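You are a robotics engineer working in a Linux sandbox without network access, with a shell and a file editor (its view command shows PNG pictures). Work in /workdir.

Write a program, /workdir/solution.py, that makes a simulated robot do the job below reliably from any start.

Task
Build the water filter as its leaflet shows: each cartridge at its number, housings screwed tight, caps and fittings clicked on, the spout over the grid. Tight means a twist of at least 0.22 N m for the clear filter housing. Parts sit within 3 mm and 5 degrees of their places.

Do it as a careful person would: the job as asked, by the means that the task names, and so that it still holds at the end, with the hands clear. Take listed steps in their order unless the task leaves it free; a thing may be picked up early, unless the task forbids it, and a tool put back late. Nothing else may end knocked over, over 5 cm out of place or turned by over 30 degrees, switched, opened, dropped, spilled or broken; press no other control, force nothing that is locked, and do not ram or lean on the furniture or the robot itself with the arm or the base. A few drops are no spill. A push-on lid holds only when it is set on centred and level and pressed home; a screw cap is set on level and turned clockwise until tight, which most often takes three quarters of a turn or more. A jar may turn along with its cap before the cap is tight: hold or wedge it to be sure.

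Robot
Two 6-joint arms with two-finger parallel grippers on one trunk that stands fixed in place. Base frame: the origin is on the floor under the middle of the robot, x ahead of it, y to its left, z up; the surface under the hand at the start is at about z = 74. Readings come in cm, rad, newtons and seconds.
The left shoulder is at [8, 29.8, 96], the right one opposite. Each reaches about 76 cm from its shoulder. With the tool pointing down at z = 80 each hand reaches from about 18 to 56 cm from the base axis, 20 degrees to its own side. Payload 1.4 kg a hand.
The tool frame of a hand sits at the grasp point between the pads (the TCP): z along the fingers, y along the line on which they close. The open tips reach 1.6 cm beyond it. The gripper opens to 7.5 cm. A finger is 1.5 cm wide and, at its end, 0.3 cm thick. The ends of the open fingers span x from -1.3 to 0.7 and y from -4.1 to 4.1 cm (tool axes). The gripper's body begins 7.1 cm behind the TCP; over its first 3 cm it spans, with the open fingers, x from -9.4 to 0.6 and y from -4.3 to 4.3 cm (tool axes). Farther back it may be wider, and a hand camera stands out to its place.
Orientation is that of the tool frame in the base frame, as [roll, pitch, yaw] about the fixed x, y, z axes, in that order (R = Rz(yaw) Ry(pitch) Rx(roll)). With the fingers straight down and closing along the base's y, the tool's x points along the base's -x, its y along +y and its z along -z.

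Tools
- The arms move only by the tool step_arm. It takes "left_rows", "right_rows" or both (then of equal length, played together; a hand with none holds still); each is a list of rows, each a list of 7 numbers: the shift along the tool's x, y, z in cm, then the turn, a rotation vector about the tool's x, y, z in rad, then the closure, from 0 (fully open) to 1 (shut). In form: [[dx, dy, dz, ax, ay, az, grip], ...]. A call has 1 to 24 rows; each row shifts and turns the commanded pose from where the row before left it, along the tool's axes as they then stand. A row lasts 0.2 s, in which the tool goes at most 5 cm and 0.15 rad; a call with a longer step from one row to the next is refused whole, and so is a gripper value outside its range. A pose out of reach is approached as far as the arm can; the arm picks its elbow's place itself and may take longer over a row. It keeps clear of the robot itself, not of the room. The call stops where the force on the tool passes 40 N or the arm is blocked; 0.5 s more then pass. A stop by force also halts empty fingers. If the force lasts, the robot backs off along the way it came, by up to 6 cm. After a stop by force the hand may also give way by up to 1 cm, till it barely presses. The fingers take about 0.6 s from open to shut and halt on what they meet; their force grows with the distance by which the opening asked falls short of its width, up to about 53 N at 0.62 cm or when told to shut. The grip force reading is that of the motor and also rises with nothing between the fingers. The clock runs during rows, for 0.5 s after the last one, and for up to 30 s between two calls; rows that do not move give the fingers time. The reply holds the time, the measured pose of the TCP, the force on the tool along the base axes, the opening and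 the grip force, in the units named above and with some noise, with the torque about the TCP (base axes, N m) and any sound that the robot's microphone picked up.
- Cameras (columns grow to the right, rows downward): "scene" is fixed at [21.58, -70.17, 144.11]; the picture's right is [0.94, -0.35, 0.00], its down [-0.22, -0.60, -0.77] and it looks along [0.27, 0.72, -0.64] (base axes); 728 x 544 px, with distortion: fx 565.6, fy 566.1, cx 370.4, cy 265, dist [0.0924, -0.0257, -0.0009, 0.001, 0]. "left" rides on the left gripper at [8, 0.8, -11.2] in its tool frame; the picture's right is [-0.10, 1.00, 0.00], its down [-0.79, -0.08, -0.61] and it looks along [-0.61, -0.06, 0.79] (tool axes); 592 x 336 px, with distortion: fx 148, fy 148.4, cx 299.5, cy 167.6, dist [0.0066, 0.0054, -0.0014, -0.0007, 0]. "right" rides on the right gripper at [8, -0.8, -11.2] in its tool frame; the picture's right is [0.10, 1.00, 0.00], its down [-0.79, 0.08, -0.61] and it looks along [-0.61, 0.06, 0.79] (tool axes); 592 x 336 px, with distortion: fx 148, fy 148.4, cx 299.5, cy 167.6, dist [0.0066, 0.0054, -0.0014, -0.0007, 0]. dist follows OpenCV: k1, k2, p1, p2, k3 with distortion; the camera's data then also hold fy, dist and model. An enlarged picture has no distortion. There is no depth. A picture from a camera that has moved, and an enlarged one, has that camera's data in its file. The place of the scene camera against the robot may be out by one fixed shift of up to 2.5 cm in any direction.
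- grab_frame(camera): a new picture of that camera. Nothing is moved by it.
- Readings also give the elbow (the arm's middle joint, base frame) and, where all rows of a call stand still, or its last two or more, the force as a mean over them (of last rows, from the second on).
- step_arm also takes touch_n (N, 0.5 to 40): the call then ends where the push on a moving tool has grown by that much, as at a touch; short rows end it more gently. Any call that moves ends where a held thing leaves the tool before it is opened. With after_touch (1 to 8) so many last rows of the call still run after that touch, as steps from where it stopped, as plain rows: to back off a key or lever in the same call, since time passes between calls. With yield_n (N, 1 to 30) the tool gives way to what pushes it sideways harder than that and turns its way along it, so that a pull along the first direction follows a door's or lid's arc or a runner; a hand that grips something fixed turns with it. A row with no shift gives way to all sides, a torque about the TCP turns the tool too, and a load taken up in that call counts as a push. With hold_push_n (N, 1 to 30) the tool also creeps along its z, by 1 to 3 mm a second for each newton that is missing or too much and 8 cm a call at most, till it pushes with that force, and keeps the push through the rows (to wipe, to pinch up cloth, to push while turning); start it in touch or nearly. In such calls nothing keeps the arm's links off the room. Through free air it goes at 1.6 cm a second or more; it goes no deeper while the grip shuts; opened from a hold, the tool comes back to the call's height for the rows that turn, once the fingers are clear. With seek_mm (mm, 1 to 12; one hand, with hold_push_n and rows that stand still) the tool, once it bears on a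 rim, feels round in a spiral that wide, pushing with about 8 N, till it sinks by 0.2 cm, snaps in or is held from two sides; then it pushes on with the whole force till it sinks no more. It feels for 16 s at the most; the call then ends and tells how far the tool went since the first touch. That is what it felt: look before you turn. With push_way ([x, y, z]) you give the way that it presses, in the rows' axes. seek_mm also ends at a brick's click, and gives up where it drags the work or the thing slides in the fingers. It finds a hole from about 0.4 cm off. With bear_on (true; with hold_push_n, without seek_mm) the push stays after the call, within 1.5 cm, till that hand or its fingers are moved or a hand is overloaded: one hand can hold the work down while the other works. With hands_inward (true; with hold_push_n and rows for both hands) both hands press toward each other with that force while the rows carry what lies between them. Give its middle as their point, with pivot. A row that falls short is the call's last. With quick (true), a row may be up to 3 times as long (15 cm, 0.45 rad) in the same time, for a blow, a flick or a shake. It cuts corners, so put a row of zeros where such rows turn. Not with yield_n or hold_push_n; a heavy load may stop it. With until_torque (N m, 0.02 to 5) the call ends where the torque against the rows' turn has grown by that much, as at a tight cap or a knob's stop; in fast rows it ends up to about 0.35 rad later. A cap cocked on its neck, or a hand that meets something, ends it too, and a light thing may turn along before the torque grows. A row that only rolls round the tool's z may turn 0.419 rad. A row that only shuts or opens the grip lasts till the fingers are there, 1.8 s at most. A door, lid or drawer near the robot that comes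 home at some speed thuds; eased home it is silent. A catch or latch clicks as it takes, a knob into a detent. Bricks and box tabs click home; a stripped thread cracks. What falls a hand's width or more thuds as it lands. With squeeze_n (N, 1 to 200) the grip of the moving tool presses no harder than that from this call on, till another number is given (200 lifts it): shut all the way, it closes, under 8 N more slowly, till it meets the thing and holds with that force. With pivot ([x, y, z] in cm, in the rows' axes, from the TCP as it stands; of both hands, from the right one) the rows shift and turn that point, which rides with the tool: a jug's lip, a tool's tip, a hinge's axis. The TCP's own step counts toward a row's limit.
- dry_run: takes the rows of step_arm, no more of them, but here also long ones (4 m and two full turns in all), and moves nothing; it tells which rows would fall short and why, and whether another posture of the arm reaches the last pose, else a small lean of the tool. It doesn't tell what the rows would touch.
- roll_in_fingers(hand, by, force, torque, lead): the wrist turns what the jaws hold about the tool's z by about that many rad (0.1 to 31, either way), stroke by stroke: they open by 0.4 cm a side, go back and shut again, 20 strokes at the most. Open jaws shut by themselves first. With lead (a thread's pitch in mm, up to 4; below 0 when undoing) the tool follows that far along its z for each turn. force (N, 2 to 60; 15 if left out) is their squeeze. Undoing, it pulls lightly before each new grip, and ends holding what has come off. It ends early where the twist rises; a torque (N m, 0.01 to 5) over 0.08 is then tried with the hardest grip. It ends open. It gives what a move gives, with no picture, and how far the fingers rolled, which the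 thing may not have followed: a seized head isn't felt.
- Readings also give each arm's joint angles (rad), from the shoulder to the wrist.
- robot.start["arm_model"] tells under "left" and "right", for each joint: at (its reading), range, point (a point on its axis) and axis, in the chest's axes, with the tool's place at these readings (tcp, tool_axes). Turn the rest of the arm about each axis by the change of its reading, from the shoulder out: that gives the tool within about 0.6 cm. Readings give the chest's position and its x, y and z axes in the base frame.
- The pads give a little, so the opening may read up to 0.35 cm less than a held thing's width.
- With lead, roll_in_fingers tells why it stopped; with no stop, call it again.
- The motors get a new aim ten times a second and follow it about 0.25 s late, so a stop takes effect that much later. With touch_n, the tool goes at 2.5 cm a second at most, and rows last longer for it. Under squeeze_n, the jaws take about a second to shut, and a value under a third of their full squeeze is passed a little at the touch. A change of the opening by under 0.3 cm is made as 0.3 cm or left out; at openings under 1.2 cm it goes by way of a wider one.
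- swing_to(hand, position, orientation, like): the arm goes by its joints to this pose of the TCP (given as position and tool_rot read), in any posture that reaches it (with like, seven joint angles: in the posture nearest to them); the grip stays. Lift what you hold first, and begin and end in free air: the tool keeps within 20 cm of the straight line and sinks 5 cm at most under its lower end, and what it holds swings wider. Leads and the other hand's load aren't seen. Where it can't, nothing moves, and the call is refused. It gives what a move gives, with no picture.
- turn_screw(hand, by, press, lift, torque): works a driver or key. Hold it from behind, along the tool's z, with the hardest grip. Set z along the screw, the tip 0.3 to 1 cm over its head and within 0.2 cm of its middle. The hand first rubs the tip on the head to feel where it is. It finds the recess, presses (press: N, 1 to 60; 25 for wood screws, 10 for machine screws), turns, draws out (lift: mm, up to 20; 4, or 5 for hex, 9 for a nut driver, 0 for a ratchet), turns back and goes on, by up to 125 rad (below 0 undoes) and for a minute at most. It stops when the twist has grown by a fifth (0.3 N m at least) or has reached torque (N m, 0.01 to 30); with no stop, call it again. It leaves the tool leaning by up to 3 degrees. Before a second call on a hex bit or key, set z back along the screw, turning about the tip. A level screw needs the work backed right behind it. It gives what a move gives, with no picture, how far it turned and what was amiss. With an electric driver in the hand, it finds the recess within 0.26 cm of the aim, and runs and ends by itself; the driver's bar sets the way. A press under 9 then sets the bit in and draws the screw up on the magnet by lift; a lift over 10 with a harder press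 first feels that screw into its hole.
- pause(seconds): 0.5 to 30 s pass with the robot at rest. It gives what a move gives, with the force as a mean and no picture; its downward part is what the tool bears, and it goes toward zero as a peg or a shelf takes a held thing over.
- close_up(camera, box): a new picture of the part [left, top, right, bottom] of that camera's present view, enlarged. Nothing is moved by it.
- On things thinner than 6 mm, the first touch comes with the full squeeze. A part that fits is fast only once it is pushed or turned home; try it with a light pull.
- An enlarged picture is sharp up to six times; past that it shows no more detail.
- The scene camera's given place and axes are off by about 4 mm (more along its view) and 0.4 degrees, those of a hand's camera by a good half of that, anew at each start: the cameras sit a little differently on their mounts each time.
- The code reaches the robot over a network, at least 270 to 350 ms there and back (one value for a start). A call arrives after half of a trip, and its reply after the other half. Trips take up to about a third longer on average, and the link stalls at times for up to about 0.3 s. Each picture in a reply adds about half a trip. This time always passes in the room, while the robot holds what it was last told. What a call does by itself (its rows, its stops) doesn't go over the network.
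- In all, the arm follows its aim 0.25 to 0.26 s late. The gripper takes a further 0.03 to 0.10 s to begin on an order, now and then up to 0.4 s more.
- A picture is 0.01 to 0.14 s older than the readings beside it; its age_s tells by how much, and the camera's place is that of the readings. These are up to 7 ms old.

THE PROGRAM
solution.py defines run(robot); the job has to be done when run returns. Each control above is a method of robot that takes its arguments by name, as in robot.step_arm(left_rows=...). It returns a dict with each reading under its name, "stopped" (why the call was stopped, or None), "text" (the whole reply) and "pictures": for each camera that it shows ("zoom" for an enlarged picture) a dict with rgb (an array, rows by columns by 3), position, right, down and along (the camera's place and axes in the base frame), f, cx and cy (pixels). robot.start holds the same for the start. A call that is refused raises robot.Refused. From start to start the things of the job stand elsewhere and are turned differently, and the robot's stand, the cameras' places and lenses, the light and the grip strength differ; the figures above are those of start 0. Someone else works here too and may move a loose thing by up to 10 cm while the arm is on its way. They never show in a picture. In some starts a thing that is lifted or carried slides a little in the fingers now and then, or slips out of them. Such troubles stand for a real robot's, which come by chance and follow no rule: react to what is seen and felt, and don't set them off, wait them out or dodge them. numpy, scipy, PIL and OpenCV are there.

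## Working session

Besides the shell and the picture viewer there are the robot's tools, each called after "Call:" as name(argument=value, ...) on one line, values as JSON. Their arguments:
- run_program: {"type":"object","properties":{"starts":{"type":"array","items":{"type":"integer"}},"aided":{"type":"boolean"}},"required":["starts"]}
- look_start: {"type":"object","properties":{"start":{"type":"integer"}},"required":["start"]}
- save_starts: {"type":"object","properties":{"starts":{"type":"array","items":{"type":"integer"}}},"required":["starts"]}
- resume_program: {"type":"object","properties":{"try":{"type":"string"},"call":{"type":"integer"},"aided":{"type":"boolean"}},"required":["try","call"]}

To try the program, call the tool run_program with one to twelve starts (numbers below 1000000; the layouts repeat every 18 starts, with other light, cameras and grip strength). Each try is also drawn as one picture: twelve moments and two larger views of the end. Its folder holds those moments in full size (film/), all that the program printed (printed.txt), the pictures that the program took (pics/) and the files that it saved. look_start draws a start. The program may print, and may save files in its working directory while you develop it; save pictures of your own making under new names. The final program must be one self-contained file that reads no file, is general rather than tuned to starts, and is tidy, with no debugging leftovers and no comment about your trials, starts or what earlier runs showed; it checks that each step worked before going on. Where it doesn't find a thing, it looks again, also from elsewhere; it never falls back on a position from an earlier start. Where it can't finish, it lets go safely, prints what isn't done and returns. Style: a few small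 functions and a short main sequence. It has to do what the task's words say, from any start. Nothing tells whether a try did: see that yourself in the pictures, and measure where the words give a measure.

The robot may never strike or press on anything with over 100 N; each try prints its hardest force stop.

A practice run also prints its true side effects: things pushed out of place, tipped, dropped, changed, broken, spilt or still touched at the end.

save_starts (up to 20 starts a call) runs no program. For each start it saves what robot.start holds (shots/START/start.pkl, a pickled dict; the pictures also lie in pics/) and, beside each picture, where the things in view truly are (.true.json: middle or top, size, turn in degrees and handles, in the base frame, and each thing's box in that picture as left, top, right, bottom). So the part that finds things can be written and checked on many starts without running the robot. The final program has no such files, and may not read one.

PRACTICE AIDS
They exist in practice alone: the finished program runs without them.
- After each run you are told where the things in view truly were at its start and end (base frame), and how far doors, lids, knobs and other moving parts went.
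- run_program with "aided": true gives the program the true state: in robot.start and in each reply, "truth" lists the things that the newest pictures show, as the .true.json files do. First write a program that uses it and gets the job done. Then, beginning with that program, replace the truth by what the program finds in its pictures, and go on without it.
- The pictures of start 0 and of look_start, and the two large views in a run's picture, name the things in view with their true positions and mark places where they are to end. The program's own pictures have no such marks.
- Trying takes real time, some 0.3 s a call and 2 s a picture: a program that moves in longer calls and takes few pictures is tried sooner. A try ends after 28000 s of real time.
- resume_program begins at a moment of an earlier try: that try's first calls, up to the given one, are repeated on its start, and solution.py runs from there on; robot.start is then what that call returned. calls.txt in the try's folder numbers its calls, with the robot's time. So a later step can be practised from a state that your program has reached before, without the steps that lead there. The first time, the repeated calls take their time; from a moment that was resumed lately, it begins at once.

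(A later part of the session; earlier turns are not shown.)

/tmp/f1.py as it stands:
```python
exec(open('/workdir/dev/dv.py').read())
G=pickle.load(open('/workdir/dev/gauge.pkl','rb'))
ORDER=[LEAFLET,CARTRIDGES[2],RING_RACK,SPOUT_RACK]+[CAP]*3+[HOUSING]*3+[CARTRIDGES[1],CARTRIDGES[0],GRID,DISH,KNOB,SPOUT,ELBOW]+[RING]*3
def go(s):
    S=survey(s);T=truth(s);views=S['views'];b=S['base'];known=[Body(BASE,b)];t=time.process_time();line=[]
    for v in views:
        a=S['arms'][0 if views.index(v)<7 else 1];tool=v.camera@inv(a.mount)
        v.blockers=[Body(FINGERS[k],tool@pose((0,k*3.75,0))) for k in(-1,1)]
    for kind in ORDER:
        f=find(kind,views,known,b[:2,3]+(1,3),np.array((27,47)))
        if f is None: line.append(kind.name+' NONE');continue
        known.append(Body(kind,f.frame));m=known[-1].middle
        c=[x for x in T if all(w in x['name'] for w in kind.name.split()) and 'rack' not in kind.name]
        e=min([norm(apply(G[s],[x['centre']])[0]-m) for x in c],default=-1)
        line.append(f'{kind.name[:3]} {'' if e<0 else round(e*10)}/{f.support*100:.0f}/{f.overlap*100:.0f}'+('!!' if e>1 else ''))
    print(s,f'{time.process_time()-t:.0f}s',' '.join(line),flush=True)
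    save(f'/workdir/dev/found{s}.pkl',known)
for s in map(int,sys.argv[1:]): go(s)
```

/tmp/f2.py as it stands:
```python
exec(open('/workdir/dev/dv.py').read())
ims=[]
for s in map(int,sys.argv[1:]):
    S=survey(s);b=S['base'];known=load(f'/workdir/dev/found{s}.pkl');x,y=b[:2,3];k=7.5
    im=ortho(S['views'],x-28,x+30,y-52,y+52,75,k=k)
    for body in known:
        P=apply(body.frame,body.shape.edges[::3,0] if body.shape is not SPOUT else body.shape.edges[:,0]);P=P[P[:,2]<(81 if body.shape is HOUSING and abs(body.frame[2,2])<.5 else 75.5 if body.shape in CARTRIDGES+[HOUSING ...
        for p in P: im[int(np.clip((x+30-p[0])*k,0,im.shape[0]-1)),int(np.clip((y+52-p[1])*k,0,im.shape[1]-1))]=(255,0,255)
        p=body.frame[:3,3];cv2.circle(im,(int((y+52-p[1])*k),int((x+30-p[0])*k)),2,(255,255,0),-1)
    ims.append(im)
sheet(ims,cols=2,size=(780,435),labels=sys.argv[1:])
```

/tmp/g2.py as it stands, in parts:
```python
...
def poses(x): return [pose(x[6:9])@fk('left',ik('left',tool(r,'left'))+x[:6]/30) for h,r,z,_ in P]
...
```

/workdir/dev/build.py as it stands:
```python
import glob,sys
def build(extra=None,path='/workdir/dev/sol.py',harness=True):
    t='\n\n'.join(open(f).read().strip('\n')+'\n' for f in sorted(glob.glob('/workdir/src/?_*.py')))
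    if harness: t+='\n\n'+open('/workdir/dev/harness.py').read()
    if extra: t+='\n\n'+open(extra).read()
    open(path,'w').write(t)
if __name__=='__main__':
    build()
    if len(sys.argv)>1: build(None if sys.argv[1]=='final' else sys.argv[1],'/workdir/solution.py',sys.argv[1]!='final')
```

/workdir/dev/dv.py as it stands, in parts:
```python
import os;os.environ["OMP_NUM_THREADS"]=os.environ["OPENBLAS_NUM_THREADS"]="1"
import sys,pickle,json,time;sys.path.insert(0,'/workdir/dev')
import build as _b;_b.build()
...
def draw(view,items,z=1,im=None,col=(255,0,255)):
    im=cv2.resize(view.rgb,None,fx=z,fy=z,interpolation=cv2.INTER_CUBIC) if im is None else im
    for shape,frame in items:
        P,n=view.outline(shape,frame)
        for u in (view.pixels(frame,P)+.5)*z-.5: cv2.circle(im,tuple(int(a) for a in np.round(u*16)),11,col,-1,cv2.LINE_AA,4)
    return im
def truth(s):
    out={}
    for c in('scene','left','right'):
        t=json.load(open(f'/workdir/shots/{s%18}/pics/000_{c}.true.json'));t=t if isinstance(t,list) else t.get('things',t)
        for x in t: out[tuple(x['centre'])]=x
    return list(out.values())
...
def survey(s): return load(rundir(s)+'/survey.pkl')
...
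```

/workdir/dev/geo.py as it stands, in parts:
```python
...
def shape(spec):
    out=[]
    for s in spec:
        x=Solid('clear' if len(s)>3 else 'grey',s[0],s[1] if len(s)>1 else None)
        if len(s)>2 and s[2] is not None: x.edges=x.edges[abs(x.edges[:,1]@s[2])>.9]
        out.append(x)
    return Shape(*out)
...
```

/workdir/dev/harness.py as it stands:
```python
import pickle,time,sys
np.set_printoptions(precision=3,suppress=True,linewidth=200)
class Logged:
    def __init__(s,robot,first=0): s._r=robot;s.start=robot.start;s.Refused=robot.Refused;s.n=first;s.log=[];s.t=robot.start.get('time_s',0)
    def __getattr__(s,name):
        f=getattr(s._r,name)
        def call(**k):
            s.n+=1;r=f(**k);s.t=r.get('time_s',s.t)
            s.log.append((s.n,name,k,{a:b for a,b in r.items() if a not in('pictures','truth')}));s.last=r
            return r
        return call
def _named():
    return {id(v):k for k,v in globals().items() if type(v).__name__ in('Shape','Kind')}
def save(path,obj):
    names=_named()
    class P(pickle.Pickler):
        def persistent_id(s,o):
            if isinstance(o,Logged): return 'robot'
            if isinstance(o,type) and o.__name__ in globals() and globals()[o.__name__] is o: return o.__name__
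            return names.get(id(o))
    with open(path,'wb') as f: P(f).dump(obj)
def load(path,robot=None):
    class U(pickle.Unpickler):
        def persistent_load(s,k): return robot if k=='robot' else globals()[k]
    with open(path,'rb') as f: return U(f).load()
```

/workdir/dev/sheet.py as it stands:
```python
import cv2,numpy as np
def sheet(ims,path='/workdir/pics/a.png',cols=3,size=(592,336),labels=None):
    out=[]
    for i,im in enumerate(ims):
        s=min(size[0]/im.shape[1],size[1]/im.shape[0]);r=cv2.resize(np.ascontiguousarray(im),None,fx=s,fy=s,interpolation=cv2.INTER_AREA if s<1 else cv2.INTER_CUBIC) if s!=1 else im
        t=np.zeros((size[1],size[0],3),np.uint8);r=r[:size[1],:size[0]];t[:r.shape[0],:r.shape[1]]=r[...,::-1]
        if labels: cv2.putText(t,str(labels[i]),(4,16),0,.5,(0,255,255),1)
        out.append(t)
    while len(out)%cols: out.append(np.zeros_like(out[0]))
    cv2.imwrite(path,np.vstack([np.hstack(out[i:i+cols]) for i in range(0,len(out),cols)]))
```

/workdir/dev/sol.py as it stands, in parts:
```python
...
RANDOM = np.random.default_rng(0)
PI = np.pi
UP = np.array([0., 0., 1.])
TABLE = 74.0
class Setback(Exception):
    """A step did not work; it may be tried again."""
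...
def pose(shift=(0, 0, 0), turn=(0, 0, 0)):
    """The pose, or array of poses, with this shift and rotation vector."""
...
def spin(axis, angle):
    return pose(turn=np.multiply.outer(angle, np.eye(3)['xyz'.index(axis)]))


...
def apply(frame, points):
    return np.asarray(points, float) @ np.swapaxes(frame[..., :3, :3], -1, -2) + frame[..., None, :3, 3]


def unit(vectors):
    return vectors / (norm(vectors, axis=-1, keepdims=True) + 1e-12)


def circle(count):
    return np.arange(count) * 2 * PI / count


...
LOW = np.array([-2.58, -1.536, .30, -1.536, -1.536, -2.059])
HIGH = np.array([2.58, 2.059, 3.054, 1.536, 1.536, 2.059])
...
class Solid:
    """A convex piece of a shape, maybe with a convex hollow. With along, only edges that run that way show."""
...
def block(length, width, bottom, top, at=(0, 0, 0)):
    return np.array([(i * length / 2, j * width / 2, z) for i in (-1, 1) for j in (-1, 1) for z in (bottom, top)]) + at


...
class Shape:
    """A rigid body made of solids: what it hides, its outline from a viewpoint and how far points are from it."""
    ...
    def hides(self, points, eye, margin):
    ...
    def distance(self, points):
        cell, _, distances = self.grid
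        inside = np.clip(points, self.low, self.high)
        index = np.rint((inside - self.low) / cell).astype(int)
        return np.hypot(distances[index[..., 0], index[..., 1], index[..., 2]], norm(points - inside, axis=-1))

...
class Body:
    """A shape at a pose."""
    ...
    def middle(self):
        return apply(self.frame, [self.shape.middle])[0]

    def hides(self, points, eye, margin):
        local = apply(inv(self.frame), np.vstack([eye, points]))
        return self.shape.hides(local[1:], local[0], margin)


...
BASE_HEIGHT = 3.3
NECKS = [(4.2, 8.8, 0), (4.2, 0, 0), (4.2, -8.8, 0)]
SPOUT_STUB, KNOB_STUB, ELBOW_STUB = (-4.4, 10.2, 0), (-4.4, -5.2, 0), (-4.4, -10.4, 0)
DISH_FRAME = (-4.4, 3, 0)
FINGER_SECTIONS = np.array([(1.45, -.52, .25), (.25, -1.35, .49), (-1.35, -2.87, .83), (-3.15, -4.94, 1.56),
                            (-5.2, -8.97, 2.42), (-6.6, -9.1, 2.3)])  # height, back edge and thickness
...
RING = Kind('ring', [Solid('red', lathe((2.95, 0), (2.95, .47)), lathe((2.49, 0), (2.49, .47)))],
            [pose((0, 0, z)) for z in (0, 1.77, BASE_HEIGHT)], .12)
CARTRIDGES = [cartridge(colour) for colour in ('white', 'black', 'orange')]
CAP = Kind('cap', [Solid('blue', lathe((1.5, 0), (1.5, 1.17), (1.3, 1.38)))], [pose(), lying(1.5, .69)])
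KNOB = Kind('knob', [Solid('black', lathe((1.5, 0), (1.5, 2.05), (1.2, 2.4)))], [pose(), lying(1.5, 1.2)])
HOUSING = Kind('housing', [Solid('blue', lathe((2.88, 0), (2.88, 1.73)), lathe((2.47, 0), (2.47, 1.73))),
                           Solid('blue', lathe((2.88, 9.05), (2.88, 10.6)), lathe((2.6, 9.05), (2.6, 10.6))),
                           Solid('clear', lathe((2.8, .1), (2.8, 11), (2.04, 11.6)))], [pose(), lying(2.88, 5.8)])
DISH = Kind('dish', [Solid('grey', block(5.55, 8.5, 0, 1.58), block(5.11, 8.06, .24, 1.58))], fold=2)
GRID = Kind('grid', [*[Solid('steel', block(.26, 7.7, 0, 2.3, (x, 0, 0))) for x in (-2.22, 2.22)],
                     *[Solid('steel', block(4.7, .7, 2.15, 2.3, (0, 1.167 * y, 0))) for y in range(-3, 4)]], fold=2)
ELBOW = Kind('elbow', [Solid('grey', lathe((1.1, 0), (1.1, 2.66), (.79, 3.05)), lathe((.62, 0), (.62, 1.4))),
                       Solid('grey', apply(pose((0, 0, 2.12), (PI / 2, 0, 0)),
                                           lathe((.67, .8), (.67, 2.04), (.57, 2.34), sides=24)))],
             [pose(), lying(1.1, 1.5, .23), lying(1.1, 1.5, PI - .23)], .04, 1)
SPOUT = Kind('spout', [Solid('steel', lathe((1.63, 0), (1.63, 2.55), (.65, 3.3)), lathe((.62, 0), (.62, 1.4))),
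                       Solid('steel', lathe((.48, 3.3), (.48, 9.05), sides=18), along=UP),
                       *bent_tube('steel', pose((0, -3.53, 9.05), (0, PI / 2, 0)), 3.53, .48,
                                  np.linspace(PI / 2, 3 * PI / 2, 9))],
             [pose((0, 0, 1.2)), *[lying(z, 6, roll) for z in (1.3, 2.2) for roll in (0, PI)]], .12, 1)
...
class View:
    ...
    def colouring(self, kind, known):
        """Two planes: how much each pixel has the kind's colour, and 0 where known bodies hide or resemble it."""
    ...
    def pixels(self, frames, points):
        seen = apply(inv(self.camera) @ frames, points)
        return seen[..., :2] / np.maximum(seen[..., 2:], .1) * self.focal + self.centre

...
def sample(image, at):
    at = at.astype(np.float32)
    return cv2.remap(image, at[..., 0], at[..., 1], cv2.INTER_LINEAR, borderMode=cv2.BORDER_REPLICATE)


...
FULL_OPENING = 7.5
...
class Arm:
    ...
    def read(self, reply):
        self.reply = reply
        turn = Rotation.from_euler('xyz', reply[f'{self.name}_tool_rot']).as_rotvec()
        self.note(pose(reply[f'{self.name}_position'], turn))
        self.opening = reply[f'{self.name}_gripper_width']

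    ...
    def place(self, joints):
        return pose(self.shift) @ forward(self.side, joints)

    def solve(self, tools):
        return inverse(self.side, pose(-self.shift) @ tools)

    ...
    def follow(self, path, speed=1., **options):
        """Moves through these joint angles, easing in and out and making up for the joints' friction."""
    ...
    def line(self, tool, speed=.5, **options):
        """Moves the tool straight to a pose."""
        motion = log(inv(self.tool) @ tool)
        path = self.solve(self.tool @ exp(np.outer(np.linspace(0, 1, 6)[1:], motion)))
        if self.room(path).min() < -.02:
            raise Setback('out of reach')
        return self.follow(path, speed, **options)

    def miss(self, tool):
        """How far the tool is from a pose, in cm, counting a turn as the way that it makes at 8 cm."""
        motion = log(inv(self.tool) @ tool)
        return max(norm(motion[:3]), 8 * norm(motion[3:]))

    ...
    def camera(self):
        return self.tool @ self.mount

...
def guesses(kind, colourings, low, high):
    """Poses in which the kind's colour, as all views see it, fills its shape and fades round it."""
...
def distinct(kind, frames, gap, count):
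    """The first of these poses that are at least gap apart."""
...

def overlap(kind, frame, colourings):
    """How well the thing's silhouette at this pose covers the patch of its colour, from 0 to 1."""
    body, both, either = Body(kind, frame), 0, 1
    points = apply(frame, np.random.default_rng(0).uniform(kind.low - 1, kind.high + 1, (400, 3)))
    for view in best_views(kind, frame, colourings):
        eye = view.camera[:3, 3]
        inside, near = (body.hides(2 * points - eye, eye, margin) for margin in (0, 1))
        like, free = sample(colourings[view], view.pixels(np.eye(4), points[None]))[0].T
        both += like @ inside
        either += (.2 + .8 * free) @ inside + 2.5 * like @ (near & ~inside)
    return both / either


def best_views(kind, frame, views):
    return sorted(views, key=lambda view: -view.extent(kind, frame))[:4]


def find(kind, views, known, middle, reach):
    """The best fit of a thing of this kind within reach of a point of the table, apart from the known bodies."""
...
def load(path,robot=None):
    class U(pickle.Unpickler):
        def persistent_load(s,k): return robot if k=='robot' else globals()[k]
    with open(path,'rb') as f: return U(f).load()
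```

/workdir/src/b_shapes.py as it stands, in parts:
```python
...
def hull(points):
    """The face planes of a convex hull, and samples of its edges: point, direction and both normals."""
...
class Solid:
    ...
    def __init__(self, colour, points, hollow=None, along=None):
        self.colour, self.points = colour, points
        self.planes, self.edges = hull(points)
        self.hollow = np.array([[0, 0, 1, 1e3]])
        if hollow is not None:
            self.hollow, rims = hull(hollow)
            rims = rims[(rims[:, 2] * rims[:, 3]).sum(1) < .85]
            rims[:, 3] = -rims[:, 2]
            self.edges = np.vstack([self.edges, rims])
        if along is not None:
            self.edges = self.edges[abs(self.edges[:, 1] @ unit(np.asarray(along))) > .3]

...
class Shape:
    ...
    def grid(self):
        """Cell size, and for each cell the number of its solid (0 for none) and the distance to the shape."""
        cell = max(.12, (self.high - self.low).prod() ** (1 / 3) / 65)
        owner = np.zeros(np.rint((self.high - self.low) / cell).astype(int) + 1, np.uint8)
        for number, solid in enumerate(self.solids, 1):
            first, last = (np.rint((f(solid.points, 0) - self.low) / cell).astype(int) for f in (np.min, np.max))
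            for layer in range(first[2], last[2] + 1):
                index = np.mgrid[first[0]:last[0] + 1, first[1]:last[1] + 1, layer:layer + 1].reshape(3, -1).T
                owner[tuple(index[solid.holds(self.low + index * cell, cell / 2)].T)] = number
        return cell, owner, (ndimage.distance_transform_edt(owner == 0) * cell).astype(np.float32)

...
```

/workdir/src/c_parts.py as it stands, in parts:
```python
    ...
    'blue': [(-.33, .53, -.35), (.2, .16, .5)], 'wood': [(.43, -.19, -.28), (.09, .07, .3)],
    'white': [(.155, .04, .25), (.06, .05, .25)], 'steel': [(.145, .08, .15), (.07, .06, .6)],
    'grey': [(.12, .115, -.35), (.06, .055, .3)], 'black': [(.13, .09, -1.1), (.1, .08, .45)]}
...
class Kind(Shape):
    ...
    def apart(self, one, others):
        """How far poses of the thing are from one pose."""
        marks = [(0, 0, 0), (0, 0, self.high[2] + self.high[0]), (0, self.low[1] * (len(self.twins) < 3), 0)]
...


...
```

```bash
cd /workdir; python - <<'E'
p='/workdir/dev/build.py';t=open(p).read()
t=t.replace("    open(path,'w').write(t)","    import os\n    open(path+str(os.getpid()),'w').write(t);os.replace(path+str(os.getpid()),path)")
open(p,'w').write(t)
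E
cat > /tmp/f3.py <<'E'
exec(open('/workdir/dev/dv.py').read())
ims=[]
for s in (15,8):
    S=survey(s);known=load(f'/workdir/dev/found{s}.pkl');k=CARTRIDGES[0]
    b=[x for x in known if x.shape.__dict__.get('name')==k.name][0];print((inv(S['base'])@b.frame)[:3,2:].T)
    for v in best_views(k,b.frame,S['views'])[:3]: ims.append(draw(v,[(k,b.frame)]))
sheet(ims,size=(450,255))
E
python /tmp/f3.py
```

```text
[[  0.02    0.009   1.   ]
 [ 18.648 -40.638  -3.311]]
[[  0.01    0.014   1.   ]
 [ 18.823 -41.227  -3.337]]
```

View /workdir/pics/a.png

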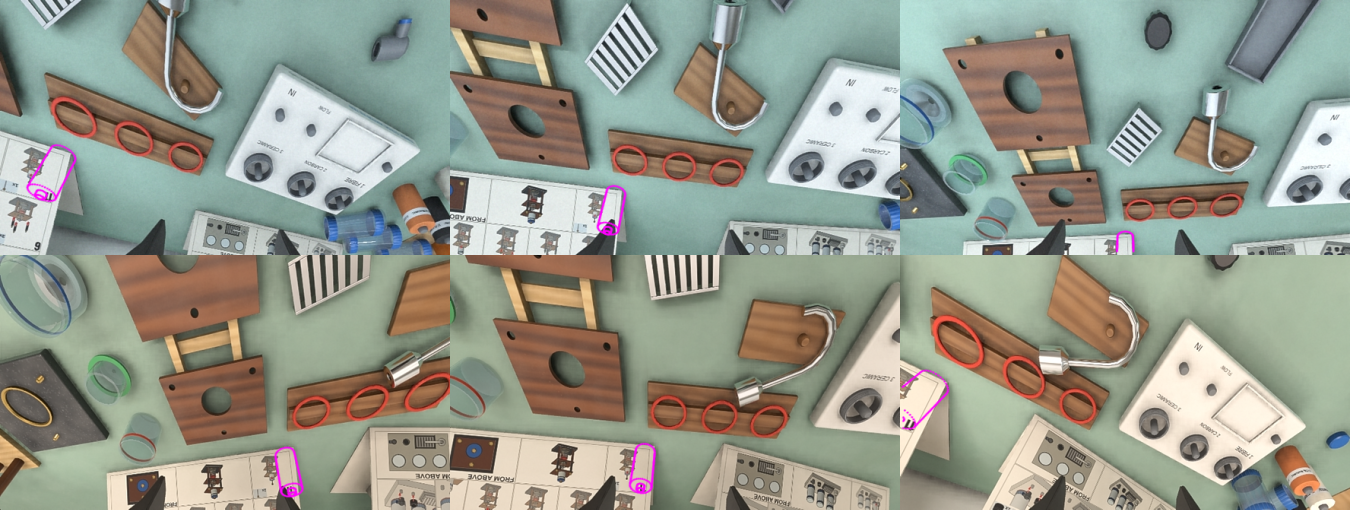

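```bash
cd /workdir; cat > /tmp/f4.py <<'E'
exec(open('/workdir/dev/dv.py').read())
G=pickle.load(open('/workdir/dev/gauge.pkl','rb'));ims=[]
for s in (15,8,5):
    S=survey(s);known=load(f'/workdir/dev/found{s}.pkl');k=CARTRIDGES[0];views=S['views'];b=S['base']
    known=known[:[getattr(x.shape,'name','') for x in known].index(k.name)]
    c=apply(G[s],[[x['centre'] for x in truth(s) if 'white' in x['name']][0]])[0];F=pose((*c[:2],74))
    col={v:v.colouring(k,known) for v in views}
    fr=guesses(k,col,np.r_[b[:2,3]-(26,44),73],np.r_[b[:2,3]+(28,50),86]);d=k.apart(F,fr)
    print(s,d.round(0),overlap(k,F,col),[round(overlap(k,f,col),2) for f in fr[:12]])
    for v in best_views(k,F,views)[:3]: ims.append(draw(v,[(k,F)],im=np.uint8(v.rgb*.4*col[v][...,1:]+150*col[v][...,:1])))
sheet(ims,size=(400,228))
E
python /tmp/f4.py
```

```text
15 [78. 78. 76. 78. 76. 75. 80.  0. 70. 71. 70. 67. 70. 73. 74. 75. 62. 62. 63. 62. 74.] 0.3156938 [np.float32(0.51), np.float32(0.52), np.float32(0.5), np.float32(0.51), np.float32(0.5), np.float32(0.49), np.float32(0.43), np.float32(0.3), np.float32(0.33), np.float32(0.46), np.float32(0.43), np.float32(0.32)]
8 [75. 75. 74. 75. 73. 73. 72. 70. 61. 71. 64.  1. 63. 73. 71. 73. 72. 59. 60. 62. 65.] 0.44552752 [np.float32(0.53), np.float32(0.55), np.float32(0.48), np.float32(0.54), np.float32(0.48), np.float32(0.47), np.float32(0.49), np.float32(0.5), np.float32(0.45), np.float32(0.48), np.float32(0.43), np.float32(0.46)]
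5 [75. 74. 74. 77. 77. 77. 74.  0.  0. 77. 76. 75. 71. 69. 75. 69. 69. 74. 73. 43. 43.] 0.5007898 [np.float32(0.48), np.float32(0.48), np.float32(0.47), np.float32(0.5), np.float32(0.51), np.float32(0.43), np.float32(0.45), np.float32(0.46), np.float32(0.48), np.float32(0.49), np.float32(0.52), np.float32(0.44)]
```

View /workdir/pics/a.png

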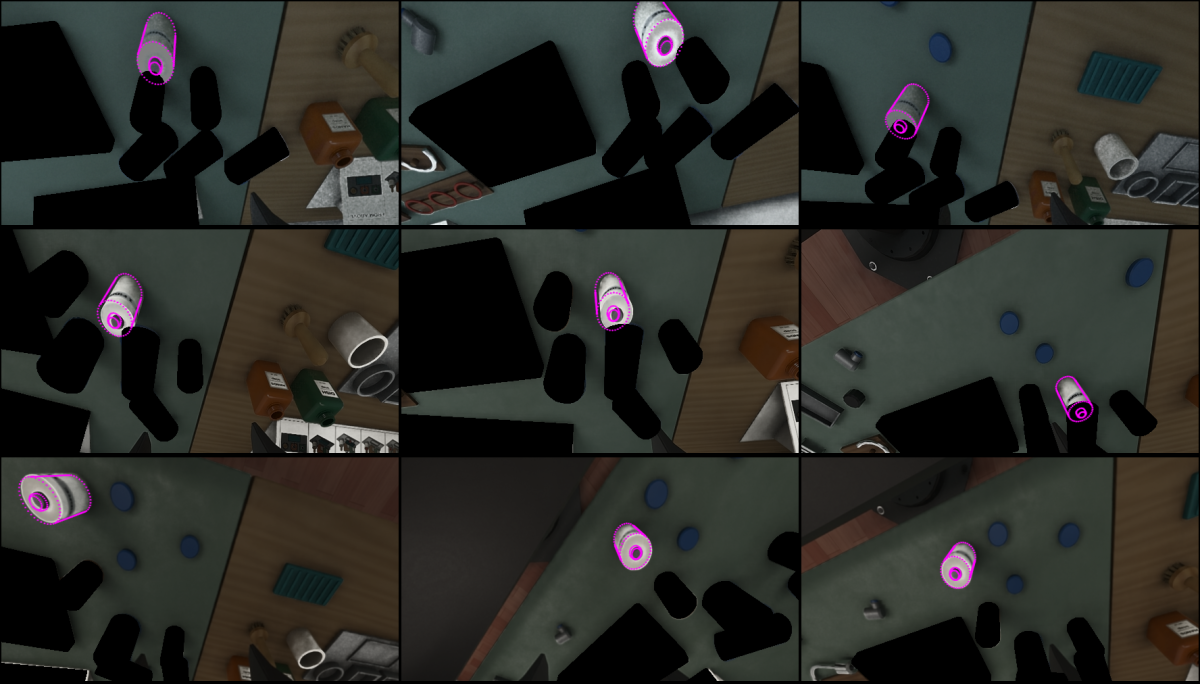

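```bash
cd /workdir; python - <<'E'
p='/workdir/src/f_finding.py';t=open(p).read()
a=t.index('def overlap');b=t.index('def best_views')
t=t[:a]+'''def overlap(kind, frame, colourings):
    """How much more of its colour there is within the thing's silhouette at this pose than round it, up to 1."""
    body, within, around = Body(kind, frame), np.array([0., 5.]), np.array([0., 5.])
    points = apply(frame, np.random.default_rng(0).uniform(kind.low - 1.2, kind.high + 1.2, (500, 3)))
    for view in best_views(kind, frame, colourings):
        eye = view.camera[:3, 3]
        inside, near = (body.hides(2 * points - eye, eye, margin) for margin in (0, 1))
        values = sample(colourings[view], view.pixels(np.eye(4), points[None]))[0]
        within += inside @ values + (0, .1 * inside.sum())
        around += (near & ~inside) @ values
    within, around = within[0] / within[1], around[0] / around[1]
    return max(within - around, 0) / (within + .25)


'''+t[b:]
open(p,'w').write(t)
E
sed -i "s/'white': \[(.155, .04, .25), (.06, .05, .25)\]/'white': [(.155, .045, .25), (.06, .055, .33)]/" src/c_parts.py
cat > /tmp/f5.sh <<'E'
(python /tmp/f1.py 3 9 10 11 12 0 1 2 4 > /tmp/a1.txt &  python /tmp/f1.py 13 14 15 16 17 5 6 7 8 > /tmp/a2.txt; wait); cat /tmp/a1.txt /tmp/a2.txt | python -c "
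import sys,re,numpy as np,collections
D=collections.defaultdict(list)
for l in sys.stdin:
    w=l.split();bad=[]
    for i,(n,v) in enumerate(zip(w[2::2],w[3::2])):
        e,s,o=v.strip('!').split('/');D[n+('R' if i in(2,3) else '')].append((float(e or 'nan'),int(s),int(o)))
        if '!' in v: bad.append(n+' '+v)
    if bad: print(w[0],w[1],bad)
print('; '.join(f'{k} {np.median(v,0)} {np.min(v,0)[1:]}' for k,v in D.items()))
"
E
bash /tmp/f5.sh
```

```text
2 25s ['spo 10/48/57!!']
13 25s ['hou 11/42/47!!', 'hou 11/37/55!!']
7 24s ['hou 12/48/48!!']
lea [ nan 65.  52.5] [35. 31.]; ora [ 2. 69. 60.] [53. 49.]; rinR [ nan 39.5 46.5] [26. 34.]; spoR [ nan 43.  61.5] [24. 44.]; cap [ 3. 75. 70.] [50. 58.]; hou [ 3.5 49.  48.5] [36. 30.]; bla [ 2.5 71.5 63. ] [42. 55.]; whi [ 2.  64.  64.5] [36. 52.]; gri [ 3.  65.  50.5] [57. 37.]; dis [ 3. 59. 66.] [45. 55.]; kno [ 2.5 69.  60. ] [52. 44.]; spo [ 5.  49.5 58. ] [45. 46.]; elb [nan 56. 62.] [40. 53.]; rin [ 3. 65. 63.] [47. 48.]
```

```bash
cd /workdir
cp /tmp/f1.py /tmp/f2.py /tmp/f5.sh dev/
cat > src/h_planning.py <<'E'
# ---------------------------------------------------------------- keeping clear

def gripper_balls():
    """Balls that fill the gripper: centre, radius with a margin, and the side of the finger that each rides on."""
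    balls = [(x, y, -8.6, 1.5, 0) for x in (-7.9, -5.6, -3.2, -.9) for y in (-3.1, -1, 1, 3.1)]
    balls += [(-4.4, 0, -12, 3.2, 0), (-4.4, 0, -15.5, 4, 0), (-4.4, 0, -19.5, 4.5, 0),
              (1.5, 0, -13, 1.4, 0), (5, 0, -13, 1.4, 0), (8.6, .5, -12, 2, 0), (8.6, -.5, -12, 2, 0)]
    for z in (1.4, .7, -.1, -1, -2, -3.1, -4.3, -5.6):
        back, thick = (np.interp(-z, -FINGER_SECTIONS[:, 0], FINGER_SECTIONS[:, i]) for i in (1, 2))
        balls += [(x, side * thick / 2, z, thick / 2, side) for side in (-1, 1)
                  for x in np.linspace(back + thick / 2, .63 - thick / 2, 3 if z > -.5 else 5)]
    balls = np.array(balls)
    return balls[:, :3], balls[:, 3] + .03 * norm(balls[:, :3] - (0, 0, 1.4), axis=1), balls[:, 4]


BALLS, BALL_RADII, BALL_SIDES = gripper_balls()


def gaps(points, radii, bodies, floor=TABLE):
    """For each set of balls, its distance from the table and the bodies, up to 3 cm."""
    flat, radii = points.reshape(-1, 3), np.broadcast_to(radii, points.shape[:-1]).ravel()
    gap = np.minimum(flat[:, 2] - floor - radii, 3)
    for body in bodies:
        corners = apply(body.frame, body.shape.skin)
        near = np.flatnonzero(flat[:, 2] - radii < corners[:, 2].max() + 3.5)
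        near = near[norm(flat[near] - body.middle, axis=1) - radii[near] < body.shape.radius + 3]
        gap[near] = np.minimum(gap[near], body.shape.distance(apply(inv(body.frame), flat[near])) - radii[near])
    return gap.reshape(points.shape[:-1]).min(-1)


def clearance(tools, openings, bodies, floor=TABLE):
    """The gripper's distance from the table and the bodies at these poses."""
    balls = BALLS + np.multiply.outer(np.multiply.outer(openings, BALL_SIDES / 2), (0, 1, 0))
    return gaps(apply(tools, balls), BALL_RADII, bodies, floor)


def raised(tools, height):
    return pose(np.multiply.outer(height, UP)) @ tools


def backed(tools, distance=3.5):
    """The poses from which the open fingers come to these: up and back."""
    return pose(distance * unit(UP - tools[..., :3, 2])) @ tools


def travel(arm, tool, bodies, speed=1.):
    """Moves to a pose, as high over the bodies as the hand and its load need."""
    ends, paths = np.array([arm.tool, tool]), []
    for height in ends[:, 2, 3].max() + np.array([0, 3, 6, 10, 14, 19, 25]):
        tops = raised(ends, height - ends[:, 2, 3])
        tops = np.clip(arm.solve(tops), LOW + arm.offsets + .04, HIGH + arm.offsets - .04)
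        corners = [arm.joints, *tops, arm.solve(tool)]
        path = np.vstack([np.linspace(a, b, 13)[1:] for a, b in zip(corners, corners[1:])])
        tools = arm.place(path)
        gap = clearance(tools, arm.opening, bodies)
        if arm.load:
            gap = np.minimum(gap, gaps(apply(tools @ arm.load.frame, arm.load.shape.skin), .3, bodies))
        away = [norm(tools[:, :3, 3] - end[:3, 3], axis=1) for end in ends]
        needed = np.minimum(np.minimum(gap[0] + .15 * away[0], gap[-1] + .15 * away[1]) - .3, 2.5)
        paths.append((min((gap - needed).min(), 0), -height, ndimage.uniform_filter1d(path, 3, 0, mode='nearest')))
        if paths[-1][0] == 0:
            break
    path = np.vstack([max(paths, key=lambda option: option[:2])[2][:-1], corners[-1]])
    if arm.follow(path, speed) or arm.miss(tool) > 3:
        raise Setback('the arm did not get there')


def viewpoints(arm, point, bodies, count):
    """Tool poses from which the camera has a free, close view of a point, from ways far apart."""
    ways = unit(RANDOM.normal(size=(3000, 3)) * (1, 1, .3) + 1.2 * UP)
    eyes = point + ways * RANDOM.uniform(21, 32, (len(ways), 1))
    turns = np.cross(UP, -ways)
    turns = unit(turns) * np.arccos(-ways[:, 2:])
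    cameras = pose(eyes, turns) @ spin('z', RANDOM.uniform(-PI, PI, len(ways))) @ spin('x', -.45)
    tools = cameras @ inv(arm.mount)
    good = np.flatnonzero((arm.room(arm.solve(tools)) > .1) & (ways[:, 2] > .55))
    good = good[clearance(tools[good], FULL_OPENING, bodies) > 2.5]
    hidden = np.any([body.hides(eyes[good], point + 1.5 * UP, .5) for body in bodies], 0)
    chosen, last = [], arm.joints
    while len(chosen) < count and len(good):
        apart = np.min([np.ones(len(good))] + [norm(ways[good] - ways[i], axis=1) for i in chosen], 0)
        cost = .5 * norm(arm.solve(tools[good]) - last, axis=1) + 3 * hidden + norm(eyes[good] - point, axis=1) / 20
        chosen.append(good[(cost - 4 * np.minimum(apart, .7)).argmin()])
        last = arm.solve(tools[chosen[-1]])
    return tools[chosen]


# ---------------------------------------------------------------- choosing grasps

class Grasps:
    """The ways to hold a kind of thing: the tool's pose in its frame, the width held and a cost.

    pinches: the point between the pads, the turn of the closing line about z, the width and a cost for each.
    """

    def __init__(self, kind, pinches, depths=(1.1, .4)):
        tilts = np.radians(np.arange(-84, 85, 7))
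        rows = [(pose(at, (0, 0, turn)) @ spin('y', PI + tilt) @ pose((0, 0, -depth)), width, cost + .3 * depth)
                for at, turn, width, cost in pinches for tilt in tilts for depth in depths]
        frames, widths, costs = map(np.array, zip(*rows))
        fits = clearance(frames, widths + 1, [Body(kind, pose())], -np.inf) > .2
        self.kind, self.frames, self.widths, self.costs = kind, frames[fits], widths[fits], costs[fits]

    def costs_at(self, arm, frame, bodies, lift, among=True):
        """For each grasp the cost of using it on the thing at this pose, and the turn of the thing that is best."""
        tools = frame @ self.kind.twins[:, None] @ self.frames
        openings = np.broadcast_to(np.minimum(self.widths + 1.3, FULL_OPENING), tools.shape[:2])
        stops = tools, backed(tools), raised(tools, lift)
        room = np.min([arm.room(arm.solve(stop)) for stop in stops], 0)
        gap = np.where((room > .04) & among, 3., -1.)
        for others, stop in (([], tools), (bodies, tools), (bodies, stops[1]), (bodies, stops[2])):
            open_yet = gap > 0
            gap[open_yet] = np.minimum(gap[open_yet], clearance(stop[open_yet], openings[open_yet], others))
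        costs = (3 * np.maximum(1 - gap / .7, 0) ** 2 + 3 * np.maximum(1 - room / .3, 0) ** 2
                 + (1 + tools[..., 2, 2]) + abs(tools[..., 2, 1]) + abs(arm.solve(tools)[..., 5]) / 5
                 + norm(tools[..., :2, 3] - (6, 30 * arm.side), axis=-1) / 30)
        costs[gap <= 0] = np.inf
        return costs.min(0), costs.argmin(0)


class Carry:
    """One carry of a thing: the arm, the grasp, and the thing's poses before and after, turned as it is held."""

    def __init__(self, arm, grasps, index, start, end, last):
        self.arm, self.grasp, self.width = arm, grasps.frames[index], grasps.widths[index]
        self.start, self.end, self.last = start, end, last


def plan(arms, grasps, start, goal, lift, bodies, stations):
    """The first carry of the cheapest way to take a thing to its goal, by way of stations where need be."""
    def rate(frame, height, among=(True, True)):
        return map(np.array, zip(*[grasps.costs_at(arm, frame, bodies, height, only) for arm, only in zip(arms, among)]))

    (first, first_turns), (last, last_turns) = rate(start, 3), rate(goal, lift)
    ends, costs, turns = [goal], last[None], last_turns[None]
    onward = np.zeros(1)
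    if (first + grasps.costs + last).min() > 9:
        ends += stations()
        rates = [tuple(rate(frame, 3, np.isfinite(first) | np.isfinite(last))) for frame in ends[1:]]
        costs, turns = (np.array([own, *[pair[i] for pair in rates]]) for i, own in enumerate((last, last_turns)))
        onward = np.r_[0, np.full(len(rates), np.inf)]
        for _ in range(2):
            holding = (costs + onward[:, None, None]).min(0) + grasps.costs
            onward[1:] = 2 + (costs[1:] + holding).min((1, 2))
    totals = first + grasps.costs + costs + onward[:, None, None]
    end, arm, index = np.unravel_index(totals.argmin(), totals.shape)
    if not np.isfinite(totals.min()):
        raise Setback('there is no way to carry it')
    twins = grasps.kind.twins
    carry = Carry(arms[arm], grasps, index, start @ twins[first_turns[arm, index]], ends[end] @ twins[turns[end, arm, index]],
                  end == 0)
    carry.total = totals.min(); carry.parts = (first[arm, index], costs[end, arm, index], onward[end])
    return carry
E
cat > src/i_job.py <<'E'
# ---------------------------------------------------------------- the job

def round_pinches(*levels, turns=(0,)):
    return [((0, 0, height), turn, width, cost) for height, width, cost in levels for turn in turns]


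PINCHES = {
    RING: round_pinches((.25, 5.9, 0)),
    **{kind: round_pinches((8.2, 3.8, 0), (6.5, 3.8, .3)) for kind in CARTRIDGES},
    CAP: round_pinches((.8, 3, 0)),
    HOUSING: round_pinches((9.8, 5.76, 0), (7.8, 5.6, .5), (5.8, 5.6, 1)),
    DISH: [((0, y, 1.1), PI / 2, 5.55, abs(y) / 4) for y in (-2, 0, 2)] + [((0, 4.14, 1.1), 0, .22, 1),
                                                                           ((0, -4.14, 1.1), 0, .22, 1)],
    GRID: [((0, y, 1.9), PI / 2, 4.7, abs(y) / 4) for y in (-2, 0, 2)],
    KNOB: round_pinches((1.4, 3, 0)),
    ELBOW: [((0, -.62, 2.12), turn, 3.44, .3) for turn in (0, PI)] + round_pinches((1.9, 2.2, 0), turns=(PI / 2, -PI / 2))
    + round_pinches((.8, 2.2, .5), turns=circle(12)),
    SPOUT: round_pinches((1.6, 3.26, 0), (4.6, .96, 1), (7, .96, 1.5), turns=circle(24))}
STEPS = [*[(RING, neck, 3.4) for neck in NECKS],
         *[(kind, neck, 3.6) for kind, neck in zip(CARTRIDGES, NECKS)],
         *[(CAP, (x, y, 9.4), 1.5) for x, y, _ in NECKS],
         *[(HOUSING, (x, y, .4), 11.5) for x, y, _ in NECKS],
         (DISH, DISH_FRAME, 1.2), (GRID, (*DISH_FRAME[:2], .24), 2.2),
         (KNOB, KNOB_STUB, 2), (ELBOW, ELBOW_STUB, 2), (SPOUT, SPOUT_STUB, 2)]
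SURROUNDINGS = Shape(Solid('black', block(70, 20, -BASE_HEIGHT, 6, (0, -54.5, 0))),
                     Solid('black', block(70, 20, -BASE_HEIGHT, 16, (0, 59, 0))))


def stations(kind, base, bodies):
    """Free places where a thing may be set down to be taken anew."""
    spots = base @ pose([(x, y, -BASE_HEIGHT) for x in range(-21, 12, 5) for y in range(-36, 37, 6)])
    spots = spots[gaps(spots[:, None, :3, 3] + 4 * UP, 0, bodies) > 2.9]
    rests = kind.rests[kind is SPOUT:]
    frames = (spots[:, None, None] @ spin('z', circle(12))[:, None] @ rests).reshape(-1, 4, 4)
    frames = frames[gaps(apply(frames, kind.skin), 0, bodies, -np.inf) > 2]
    frames = list(distinct(kind, RANDOM.permutation(frames), 3, 100))
    if kind is ELBOW:
        frames += list(base @ pose((-6.8, -7.8, 0)) @ spin('z', circle(12)))
    if kind is SPOUT:
        frames += list(base @ pose((*SPOUT_STUB[:2], .3)) @ spin('z', circle(12)))
    return frames
E
cat > /tmp/p1.py <<'E'
exec(open('/workdir/dev/dv.py').read())
GR={k:Grasps(k,p) for k,p in PINCHES.items()}
for s in map(int,sys.argv[1:]):
    S=survey(s);arms=S['arms'];b=S['base'];known=load(f'/workdir/dev/found{s}.pkl')+[Body(SURROUNDINGS,b)];done=[];line=[];t=time.process_time()
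    for kind,at,lift in STEPS:
        cands=[x for x in known if x.shape is kind and x not in done];best=None
        part=min(cands,key=lambda x:norm(x.middle[:2]-(6,0)))
        txt=''
        for hop in range(3):
            bodies=[x for x in known if x is not part]
            try: c=plan(arms,GR[kind],part.frame,b@pose(at),lift,bodies,lambda:stations(kind,b,bodies))
            except Setback: txt+='NONE';break
            lean=lambda F:round(np.degrees(np.arccos(-(F@c.grasp)[2,2])))
            txt+=f'{c.arm.name[0]}{c.total:.0f}({lean(c.start)},{lean(c.end)})';part.frame=c.end
            if c.last: break
        part.frame=b@pose(at);done.append(part);line.append(kind.name[:3]+':'+txt)
    print(s,f'{time.process_time()-t:.0f}s',' '.join(line),flush=True)
E
(python /tmp/p1.py 15 9 > /tmp/a1.txt &  python /tmp/p1.py 17 12 > /tmp/a2.txt; wait); cat /tmp/a1.txt /tmp/a2.txt
```

```text
Traceback (most recent call last):
  File "/tmp/p1.py", line 7, in <module>
    part=min(cands,key=lambda x:norm(x.middle[:2]-(6,0)))
ValueError: min() iterable argument is empty
Traceback (most recent call last):
  File "/tmp/p1.py", line 7, in <module>
    part=min(cands,key=lambda x:norm(x.middle[:2]-(6,0)))
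ValueError: min() iterable argument is empty
```

```bash
cd /workdir; python - <<'E'
p='/workdir/dev/harness.py';t=open(p).read()
t=t.replace("in('Shape','Kind')}","in('Shape','Kind')}|{id(v):f'CARTRIDGES[{i}]' for i,v in enumerate(CARTRIDGES)}").replace("else globals()[k]","else eval(k)").replace("if type(v).__name__","if k.isupper() and type(v).__name__")
open(p,'w').write(t)
E
bash /tmp/f5.sh | head -3; (python /tmp/p1.py 15 9 > /tmp/a1.txt &  python /tmp/p1.py 17 12 > /tmp/a2.txt; wait); cat /tmp/a1.txt /tmp/a2.txt
```

```text
2 20s ['spo 10/48/57!!']
13 21s ['hou 11/42/47!!', 'hou 11/37/55!!']
7 21s ['hou 12/48/48!!']
15 17s rin:NONE rin:NONE rin:NONE whi:l4(29,28) bla:l4(35,35) ora:l4(42,42) cap:l6(27,28) cap:l6(33,35) cap:l13(1,0)r6(28,28) hou:l6(27,70) hou:NONE hou:l11(46,84) dis:NONE gri:r6(35,35) kno:r3(14,14) elb:NONE spo:NONE
9 20s rin:NONE rin:NONE rin:NONE whi:l2(1,0) bla:l3(7,7) ora:l3(22,21) cap:l4(1,0) cap:l4(1,0) cap:l7(20,21) hou:l4(6,84) hou:NONE hou:l6(31,84) dis:NONE gri:r8(7,7) kno:r2(0,0) elb:NONE spo:r11(50,56)l4(14,14)
17 10s rin:NONE rin:NONE rin:NONE whi:l3(21,21) bla:l4(28,28) ora:r4(28,28) cap:r4(21,21) cap:r5(13,14) cap:r6(28,28) hou:l3(28,28) hou:l4(42,42) hou:l5(48,49) dis:NONE gri:r6(13,14) kno:r2(0,0) elb:NONE spo:r11(47,56)l5(28,28)
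12 18s rin:NONE rin:NONE rin:NONE whi:l3(7,7) bla:l3(14,14) ora:l4(28,28) cap:l5(7,7) cap:l5(13,14) cap:l6(27,28) hou:NONE hou:l4(28,28) hou:l7(32,77) dis:NONE gri:r6(28,28) kno:r6(26,63) elb:NONE spo:r12(11,6)l7(70,42)
```

```bash
cd /workdir; cat > /tmp/p2.py <<'E'
exec(open('/workdir/dev/dv.py').read())
GR={k:Grasps(k,p) for k,p in PINCHES.items()}
print({k.name:len(g.frames) for k,g in GR.items()})
def diag(g,frame,bodies,lift,arms):
    for arm in arms:
        tools=frame@g.kind.twins[:,None]@g.frames;op=np.broadcast_to(np.minimum(g.widths+1.3,7.5),tools.shape[:2])
        room=np.min([arm.room(arm.solve(t)) for t in(tools,backed(tools),raised(tools,lift))],0);ok=room>.04
        if not ok.any(): print('   ',arm.name,'unreachable');continue
        G=np.array([clearance(tools[ok],op[ok],[b],-np.inf) for b in bodies]+[clearance(tools[ok],op[ok],[])]);i=G.min(0).argmax()
        lean=np.degrees(np.arccos(-tools[ok][:,2,2]));f=G.min(0)>0
        print('   ',arm.name,ok.sum(),'best gap',G.min(0)[i].round(2),([getattr(b.shape,'name','base') for b in bodies]+['table'])[G[:,i].argmin()],'lean',lean[i].round(),'feasible',f.sum(),np.unique(lean[f].round(-1)))
for s in (15,):
    S=survey(s);arms=S['arms'];b=S['base'];known=load(f'/workdir/dev/found{s}.pkl')+[Body(SURROUNDINGS,b)];done=[]
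    for kind,at,lift in STEPS:
        part=min([x for x in known if x.shape is kind and x not in done],key=lambda x:norm(x.middle[:2]-(6,0)))
        bodies=[x for x in known if x is not part]
        if kind in(DISH,ELBOW,SPOUT,HOUSING) or not done:
            print(kind.name,part.middle,part.frame[:3,2]);diag(GR[kind],part.frame,bodies,3,arms[:1] if kind is HOUSING else arms)
            if kind is not HOUSING: print('  seat');diag(GR[kind],b@pose(at),bodies,lift,arms)
        part.frame=b@pose(at);done.append(part)
E
python /tmp/p2.py
```

```text
{'ring': 50, 'white cartridge': 100, 'black cartridge': 100, 'orange cartridge': 100, 'cap': 50, 'housing': 150, 'dish': 150, 'grid': 150, 'knob': 50, 'elbow': 398, 'spout': 1556}
ring [ 62.789 -17.573  76.14 ] [-0.002 -0.023  1.   ]
    left 18 best gap -3.67 table lean 69.0 feasible 0 []
    right 178 best gap 0.33 ring rack lean 36.0 feasible 10 [30. 40. 50.]
  seat
    left 233 best gap -0.14 base lean 14.0 feasible 0 []
    right 84 best gap -0.15 base lean 56.0 feasible 0 []
housing [63.701 22.167 76.599] [-0.609  0.791 -0.047]
    left 689 best gap 0.58 housing lean 22.0 feasible 61 [20. 30. 40. 50. 60.]
housing [66.238 30.434 76.664] [ 0.628 -0.778  0.015]
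    left 60 best gap -1.47 table lean 75.0 feasible 0 []
housing [66.701 43.168 77.135] [ 0.65  -0.76   0.003]
    left 99 best gap 0.22 table lean 46.0 feasible 2 [50.]
dish [ 38.005 -19.167  74.738] [-0.001 -0.033  0.999]
    left 53 best gap 0.37 table lean 20.0 feasible 12 [20. 30. 40. 50.]
    right 121 best gap 0.52 table lean 2.0 feasible 34 [ 0. 10. 20. 30. 40. 50.]
  seat
    left 121 best gap -0.1 housing lean 63.0 feasible 0 []
    right 56 best gap -0.28 base lean 42.0 feasible 0 []
elbow [38.965  0.041 75.069] [-0.426  0.905  0.   ]
    left 64 best gap 0.07 table lean 13.0 feasible 2 [10. 20.]
    right 16 best gap 0.08 table lean 13.0 feasible 4 [10. 20.]
  seat
    left 69 best gap 1.23 base lean 56.0 feasible 23 [30. 40. 50. 60.]
    right 149 best gap 1.25 base lean 14.0 feasible 62 [ 0. 10. 20. 30. 40. 50. 60.]
spout [ 49.02  -20.565  76.031] [ 0.984  0.166 -0.07 ]
    left 45 best gap 0.66 table lean 41.0 feasible 5 [40. 60.]
    right 19 best gap 1.41 table lean 11.0 feasible 16 [10. 20. 30. 40.]
  seat
    left 388 best gap 3.0 base lean 70.0 feasible 273 [ 0. 10. 20. 30. 40. 50. 60. 70. 80.]
    right 85 best gap 3.0 base lean 70.0 feasible 49 [40. 50. 60. 70. 80.]
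```

```bash
cd /workdir; python - <<'E'
p='/workdir/src/b_shapes.py';t=open(p).read()
t=t.replace("""            self.hollow, rims = hull(hollow)
""","""            walls, rims = hull(hollow)
            self.hollow = walls[norm(walls[:, None] - self.planes, axis=2).min(1) > 1e-3]
""")
t=t.replace("cell = max(.12, (self.high - self.low).prod() ** (1 / 3) / 65)","cell = max(.1, (self.high - self.low).prod() ** (1 / 3) / 90)")
open(p,'w').write(t)
p='/workdir/src/h_planning.py';t=open(p).read()
t=t.replace("tilts = np.radians(np.arange(-84, 85, 7))","tilts = np.radians(np.arange(-133, 134, 7))")
open(p,'w').write(t)
p='/workdir/src/i_job.py';t=open(p).read()
t=t.replace("[((0, -.62, 2.12), turn, 3.44, .3) for turn in (0, PI)]","[((0, -.62, 2.12), turn + off, 3.44, .3) for turn in (0, PI) for off in (-.2, 0, .2)]")
t=t.replace("[(RING, neck, 3.4) for neck in NECKS]","[(RING, (x, y, .6), 2.8) for x, y, _ in NECKS]")
open(p,'w').write(t)
E
(python /tmp/p1.py 15 9 0 1 2 3 4 5 6 > /tmp/a1.txt &  python /tmp/p1.py 17 12 7 8 10 11 13 14 16 > /tmp/a2.txt; wait); cat /tmp/a1.txt /tmp/a2.txt | sed 's/whi:.*cap:[^ ]* hou/hou/; s/kno:[^ ]* //'
```

```text
15 21s rin:r9(43,42) rin:NONE rin:NONE hou:l6(27,70) hou:l10(33,29)l4(27,63) hou:l10(33,15)l4(20,70) dis:r6(37,35) gri:r6(35,35) elb:l11(48,42)l4(35,35) spo:NONE
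9 23s rin:r5(0,0) rin:r4(0,0) rin:r4(1,0) hou:l4(6,84) hou:l9(43,43)l3(41,49) hou:l6(31,84) dis:r5(27,28) gri:NONE elb:NONE spo:r11(17,22)l6(68,49)
0 16s rin:r8(34,35) rin:r7(21,21) rin:r6(12,14) hou:l8(15,15)l3(27,63) hou:l4(35,35) hou:l4(43,42) dis:l5(30,28) gri:r6(15,14) elb:NONE spo:r12(50,42)l4(14,14)
1 19s rin:r8(3,0) rin:NONE rin:r6(0,0) hou:l8(15,15)l3(41,49) hou:l4(35,35) hou:l4(49,49) dis:r6(28,28) gri:r5(7,7) elb:NONE spo:r12(5,15)l7(68,49)
2 24s rin:r9(51,49) rin:r7(34,35) rin:r7(34,35) hou:l4(35,35) hou:l9(36,36)l4(20,70) hou:l10(43,43)l4(20,70) dis:l12(1,0)l5(28,28) gri:r6(34,35) elb:NONE spo:l14(53,56)l5(42,42)
17 9s rin:r5(6,0) rin:r4(3,0) rin:r4(7,0) hou:l3(28,28) hou:l4(42,42) hou:l5(48,49) dis:r5(29,28) gri:r6(29,28) elb:r13(10,17)r4(27,63) spo:r11(47,56)l5(28,28)
12 20s rin:r12(19,21)l3(0,0) rin:NONE rin:r7(21,21) hou:l10(38,36)l3(13,77) hou:l4(28,28) hou:l7(32,77) dis:r5(27,28) gri:r6(28,28) elb:NONE spo:r13(11,6)l7(70,42)
7 13s rin:NONE rin:r8(39,28) rin:r7(24,21) hou:l4(28,28) hou:l5(16,84) hou:l10(42,43)l4(41,49) dis:l5(28,28) gri:r6(35,35) elb:NONE spo:l6(57,56)
8 25s rin:r8(39,42) rin:r7(28,28) rin:r5(14,14) hou:l3(20,21) hou:l9(16,15)l3(34,56) hou:l10(45,45)l4(41,49) dis:l7(28,28) gri:r6(29,28) elb:NONE spo:r13(3,8)l8(70,42)
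10 34s rin:r11(39,21)l3(0,0) rin:r7(20,21) rin:r5(0,0) hou:l8(15,15)l3(41,49) hou:l3(21,21) hou:l10(45,43)l3(20,70) dis:r5(30,28) gri:r7(14,14) elb:NONE spo:r12(11,84)l3(14,14)
11 27s rin:r7(44,42) rin:r9(33,28) rin:r7(15,14) hou:l10(7,8)l3(41,49) hou:l4(28,28) hou:l9(34,36)l4(34,56) dis:l6(27,28) gri:r6(13,14) elb:NONE spo:r13(8,1)l7(70,42)
13 23s rin:r9(35,35) rin:r6(22,21) rin:r5(14,14) hou:l4(29,28) hou:l9(27,29)l4(27,63) hou:l10(36,36)l4(20,70) dis:r6(28,28) gri:r6(28,28) elb:NONE spo:r13(24,70)l4(14,14)
14 18s rin:l7(39,42) rin:r7(28,28) rin:r6(22,21) hou:l4(22,21) hou:l4(35,35) hou:l9(35,36)l4(20,70) dis:l6(27,28) gri:r6(27,28) elb:NONE spo:r12(19,84)l4(14,14)
16 24s rin:r11(35,35)l4(0,0) rin:r9(40,42) rin:r7(24,28) hou:NONE hou:l4(35,35) hou:l6(31,84) dis:l7(28,28) gri:r10(0,0)r6(35,35) elb:l10(34,49)l3(21,21) spo:r13(22,63)l4(14,14)/tmp/p1.py:13: RuntimeWarning: invalid value encountered in arccos
  lean=lambda F:round(np.degrees(np.arccos(-(F@c.grasp)[2,2])))
Traceback (most recent call last):
  File "/tmp/p1.py", line 14, in <module>
    txt+=f'{c.arm.name[0]}{c.total:.0f}({lean(c.start)},{lean(c.end)})';part.frame=c.end
                                                         ~~~~^^^^^^^
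  File "/tmp/p1.py", line 13, in <lambda>
    lean=lambda F:round(np.degrees(np.arccos(-(F@c.grasp)[2,2])))
                  ~~~~~^^^^^^^^^^^^^^^^^^^^^^^^^^^^^^^^^^^^^^^^^^
ValueError: cannot convert float NaN to integer
```

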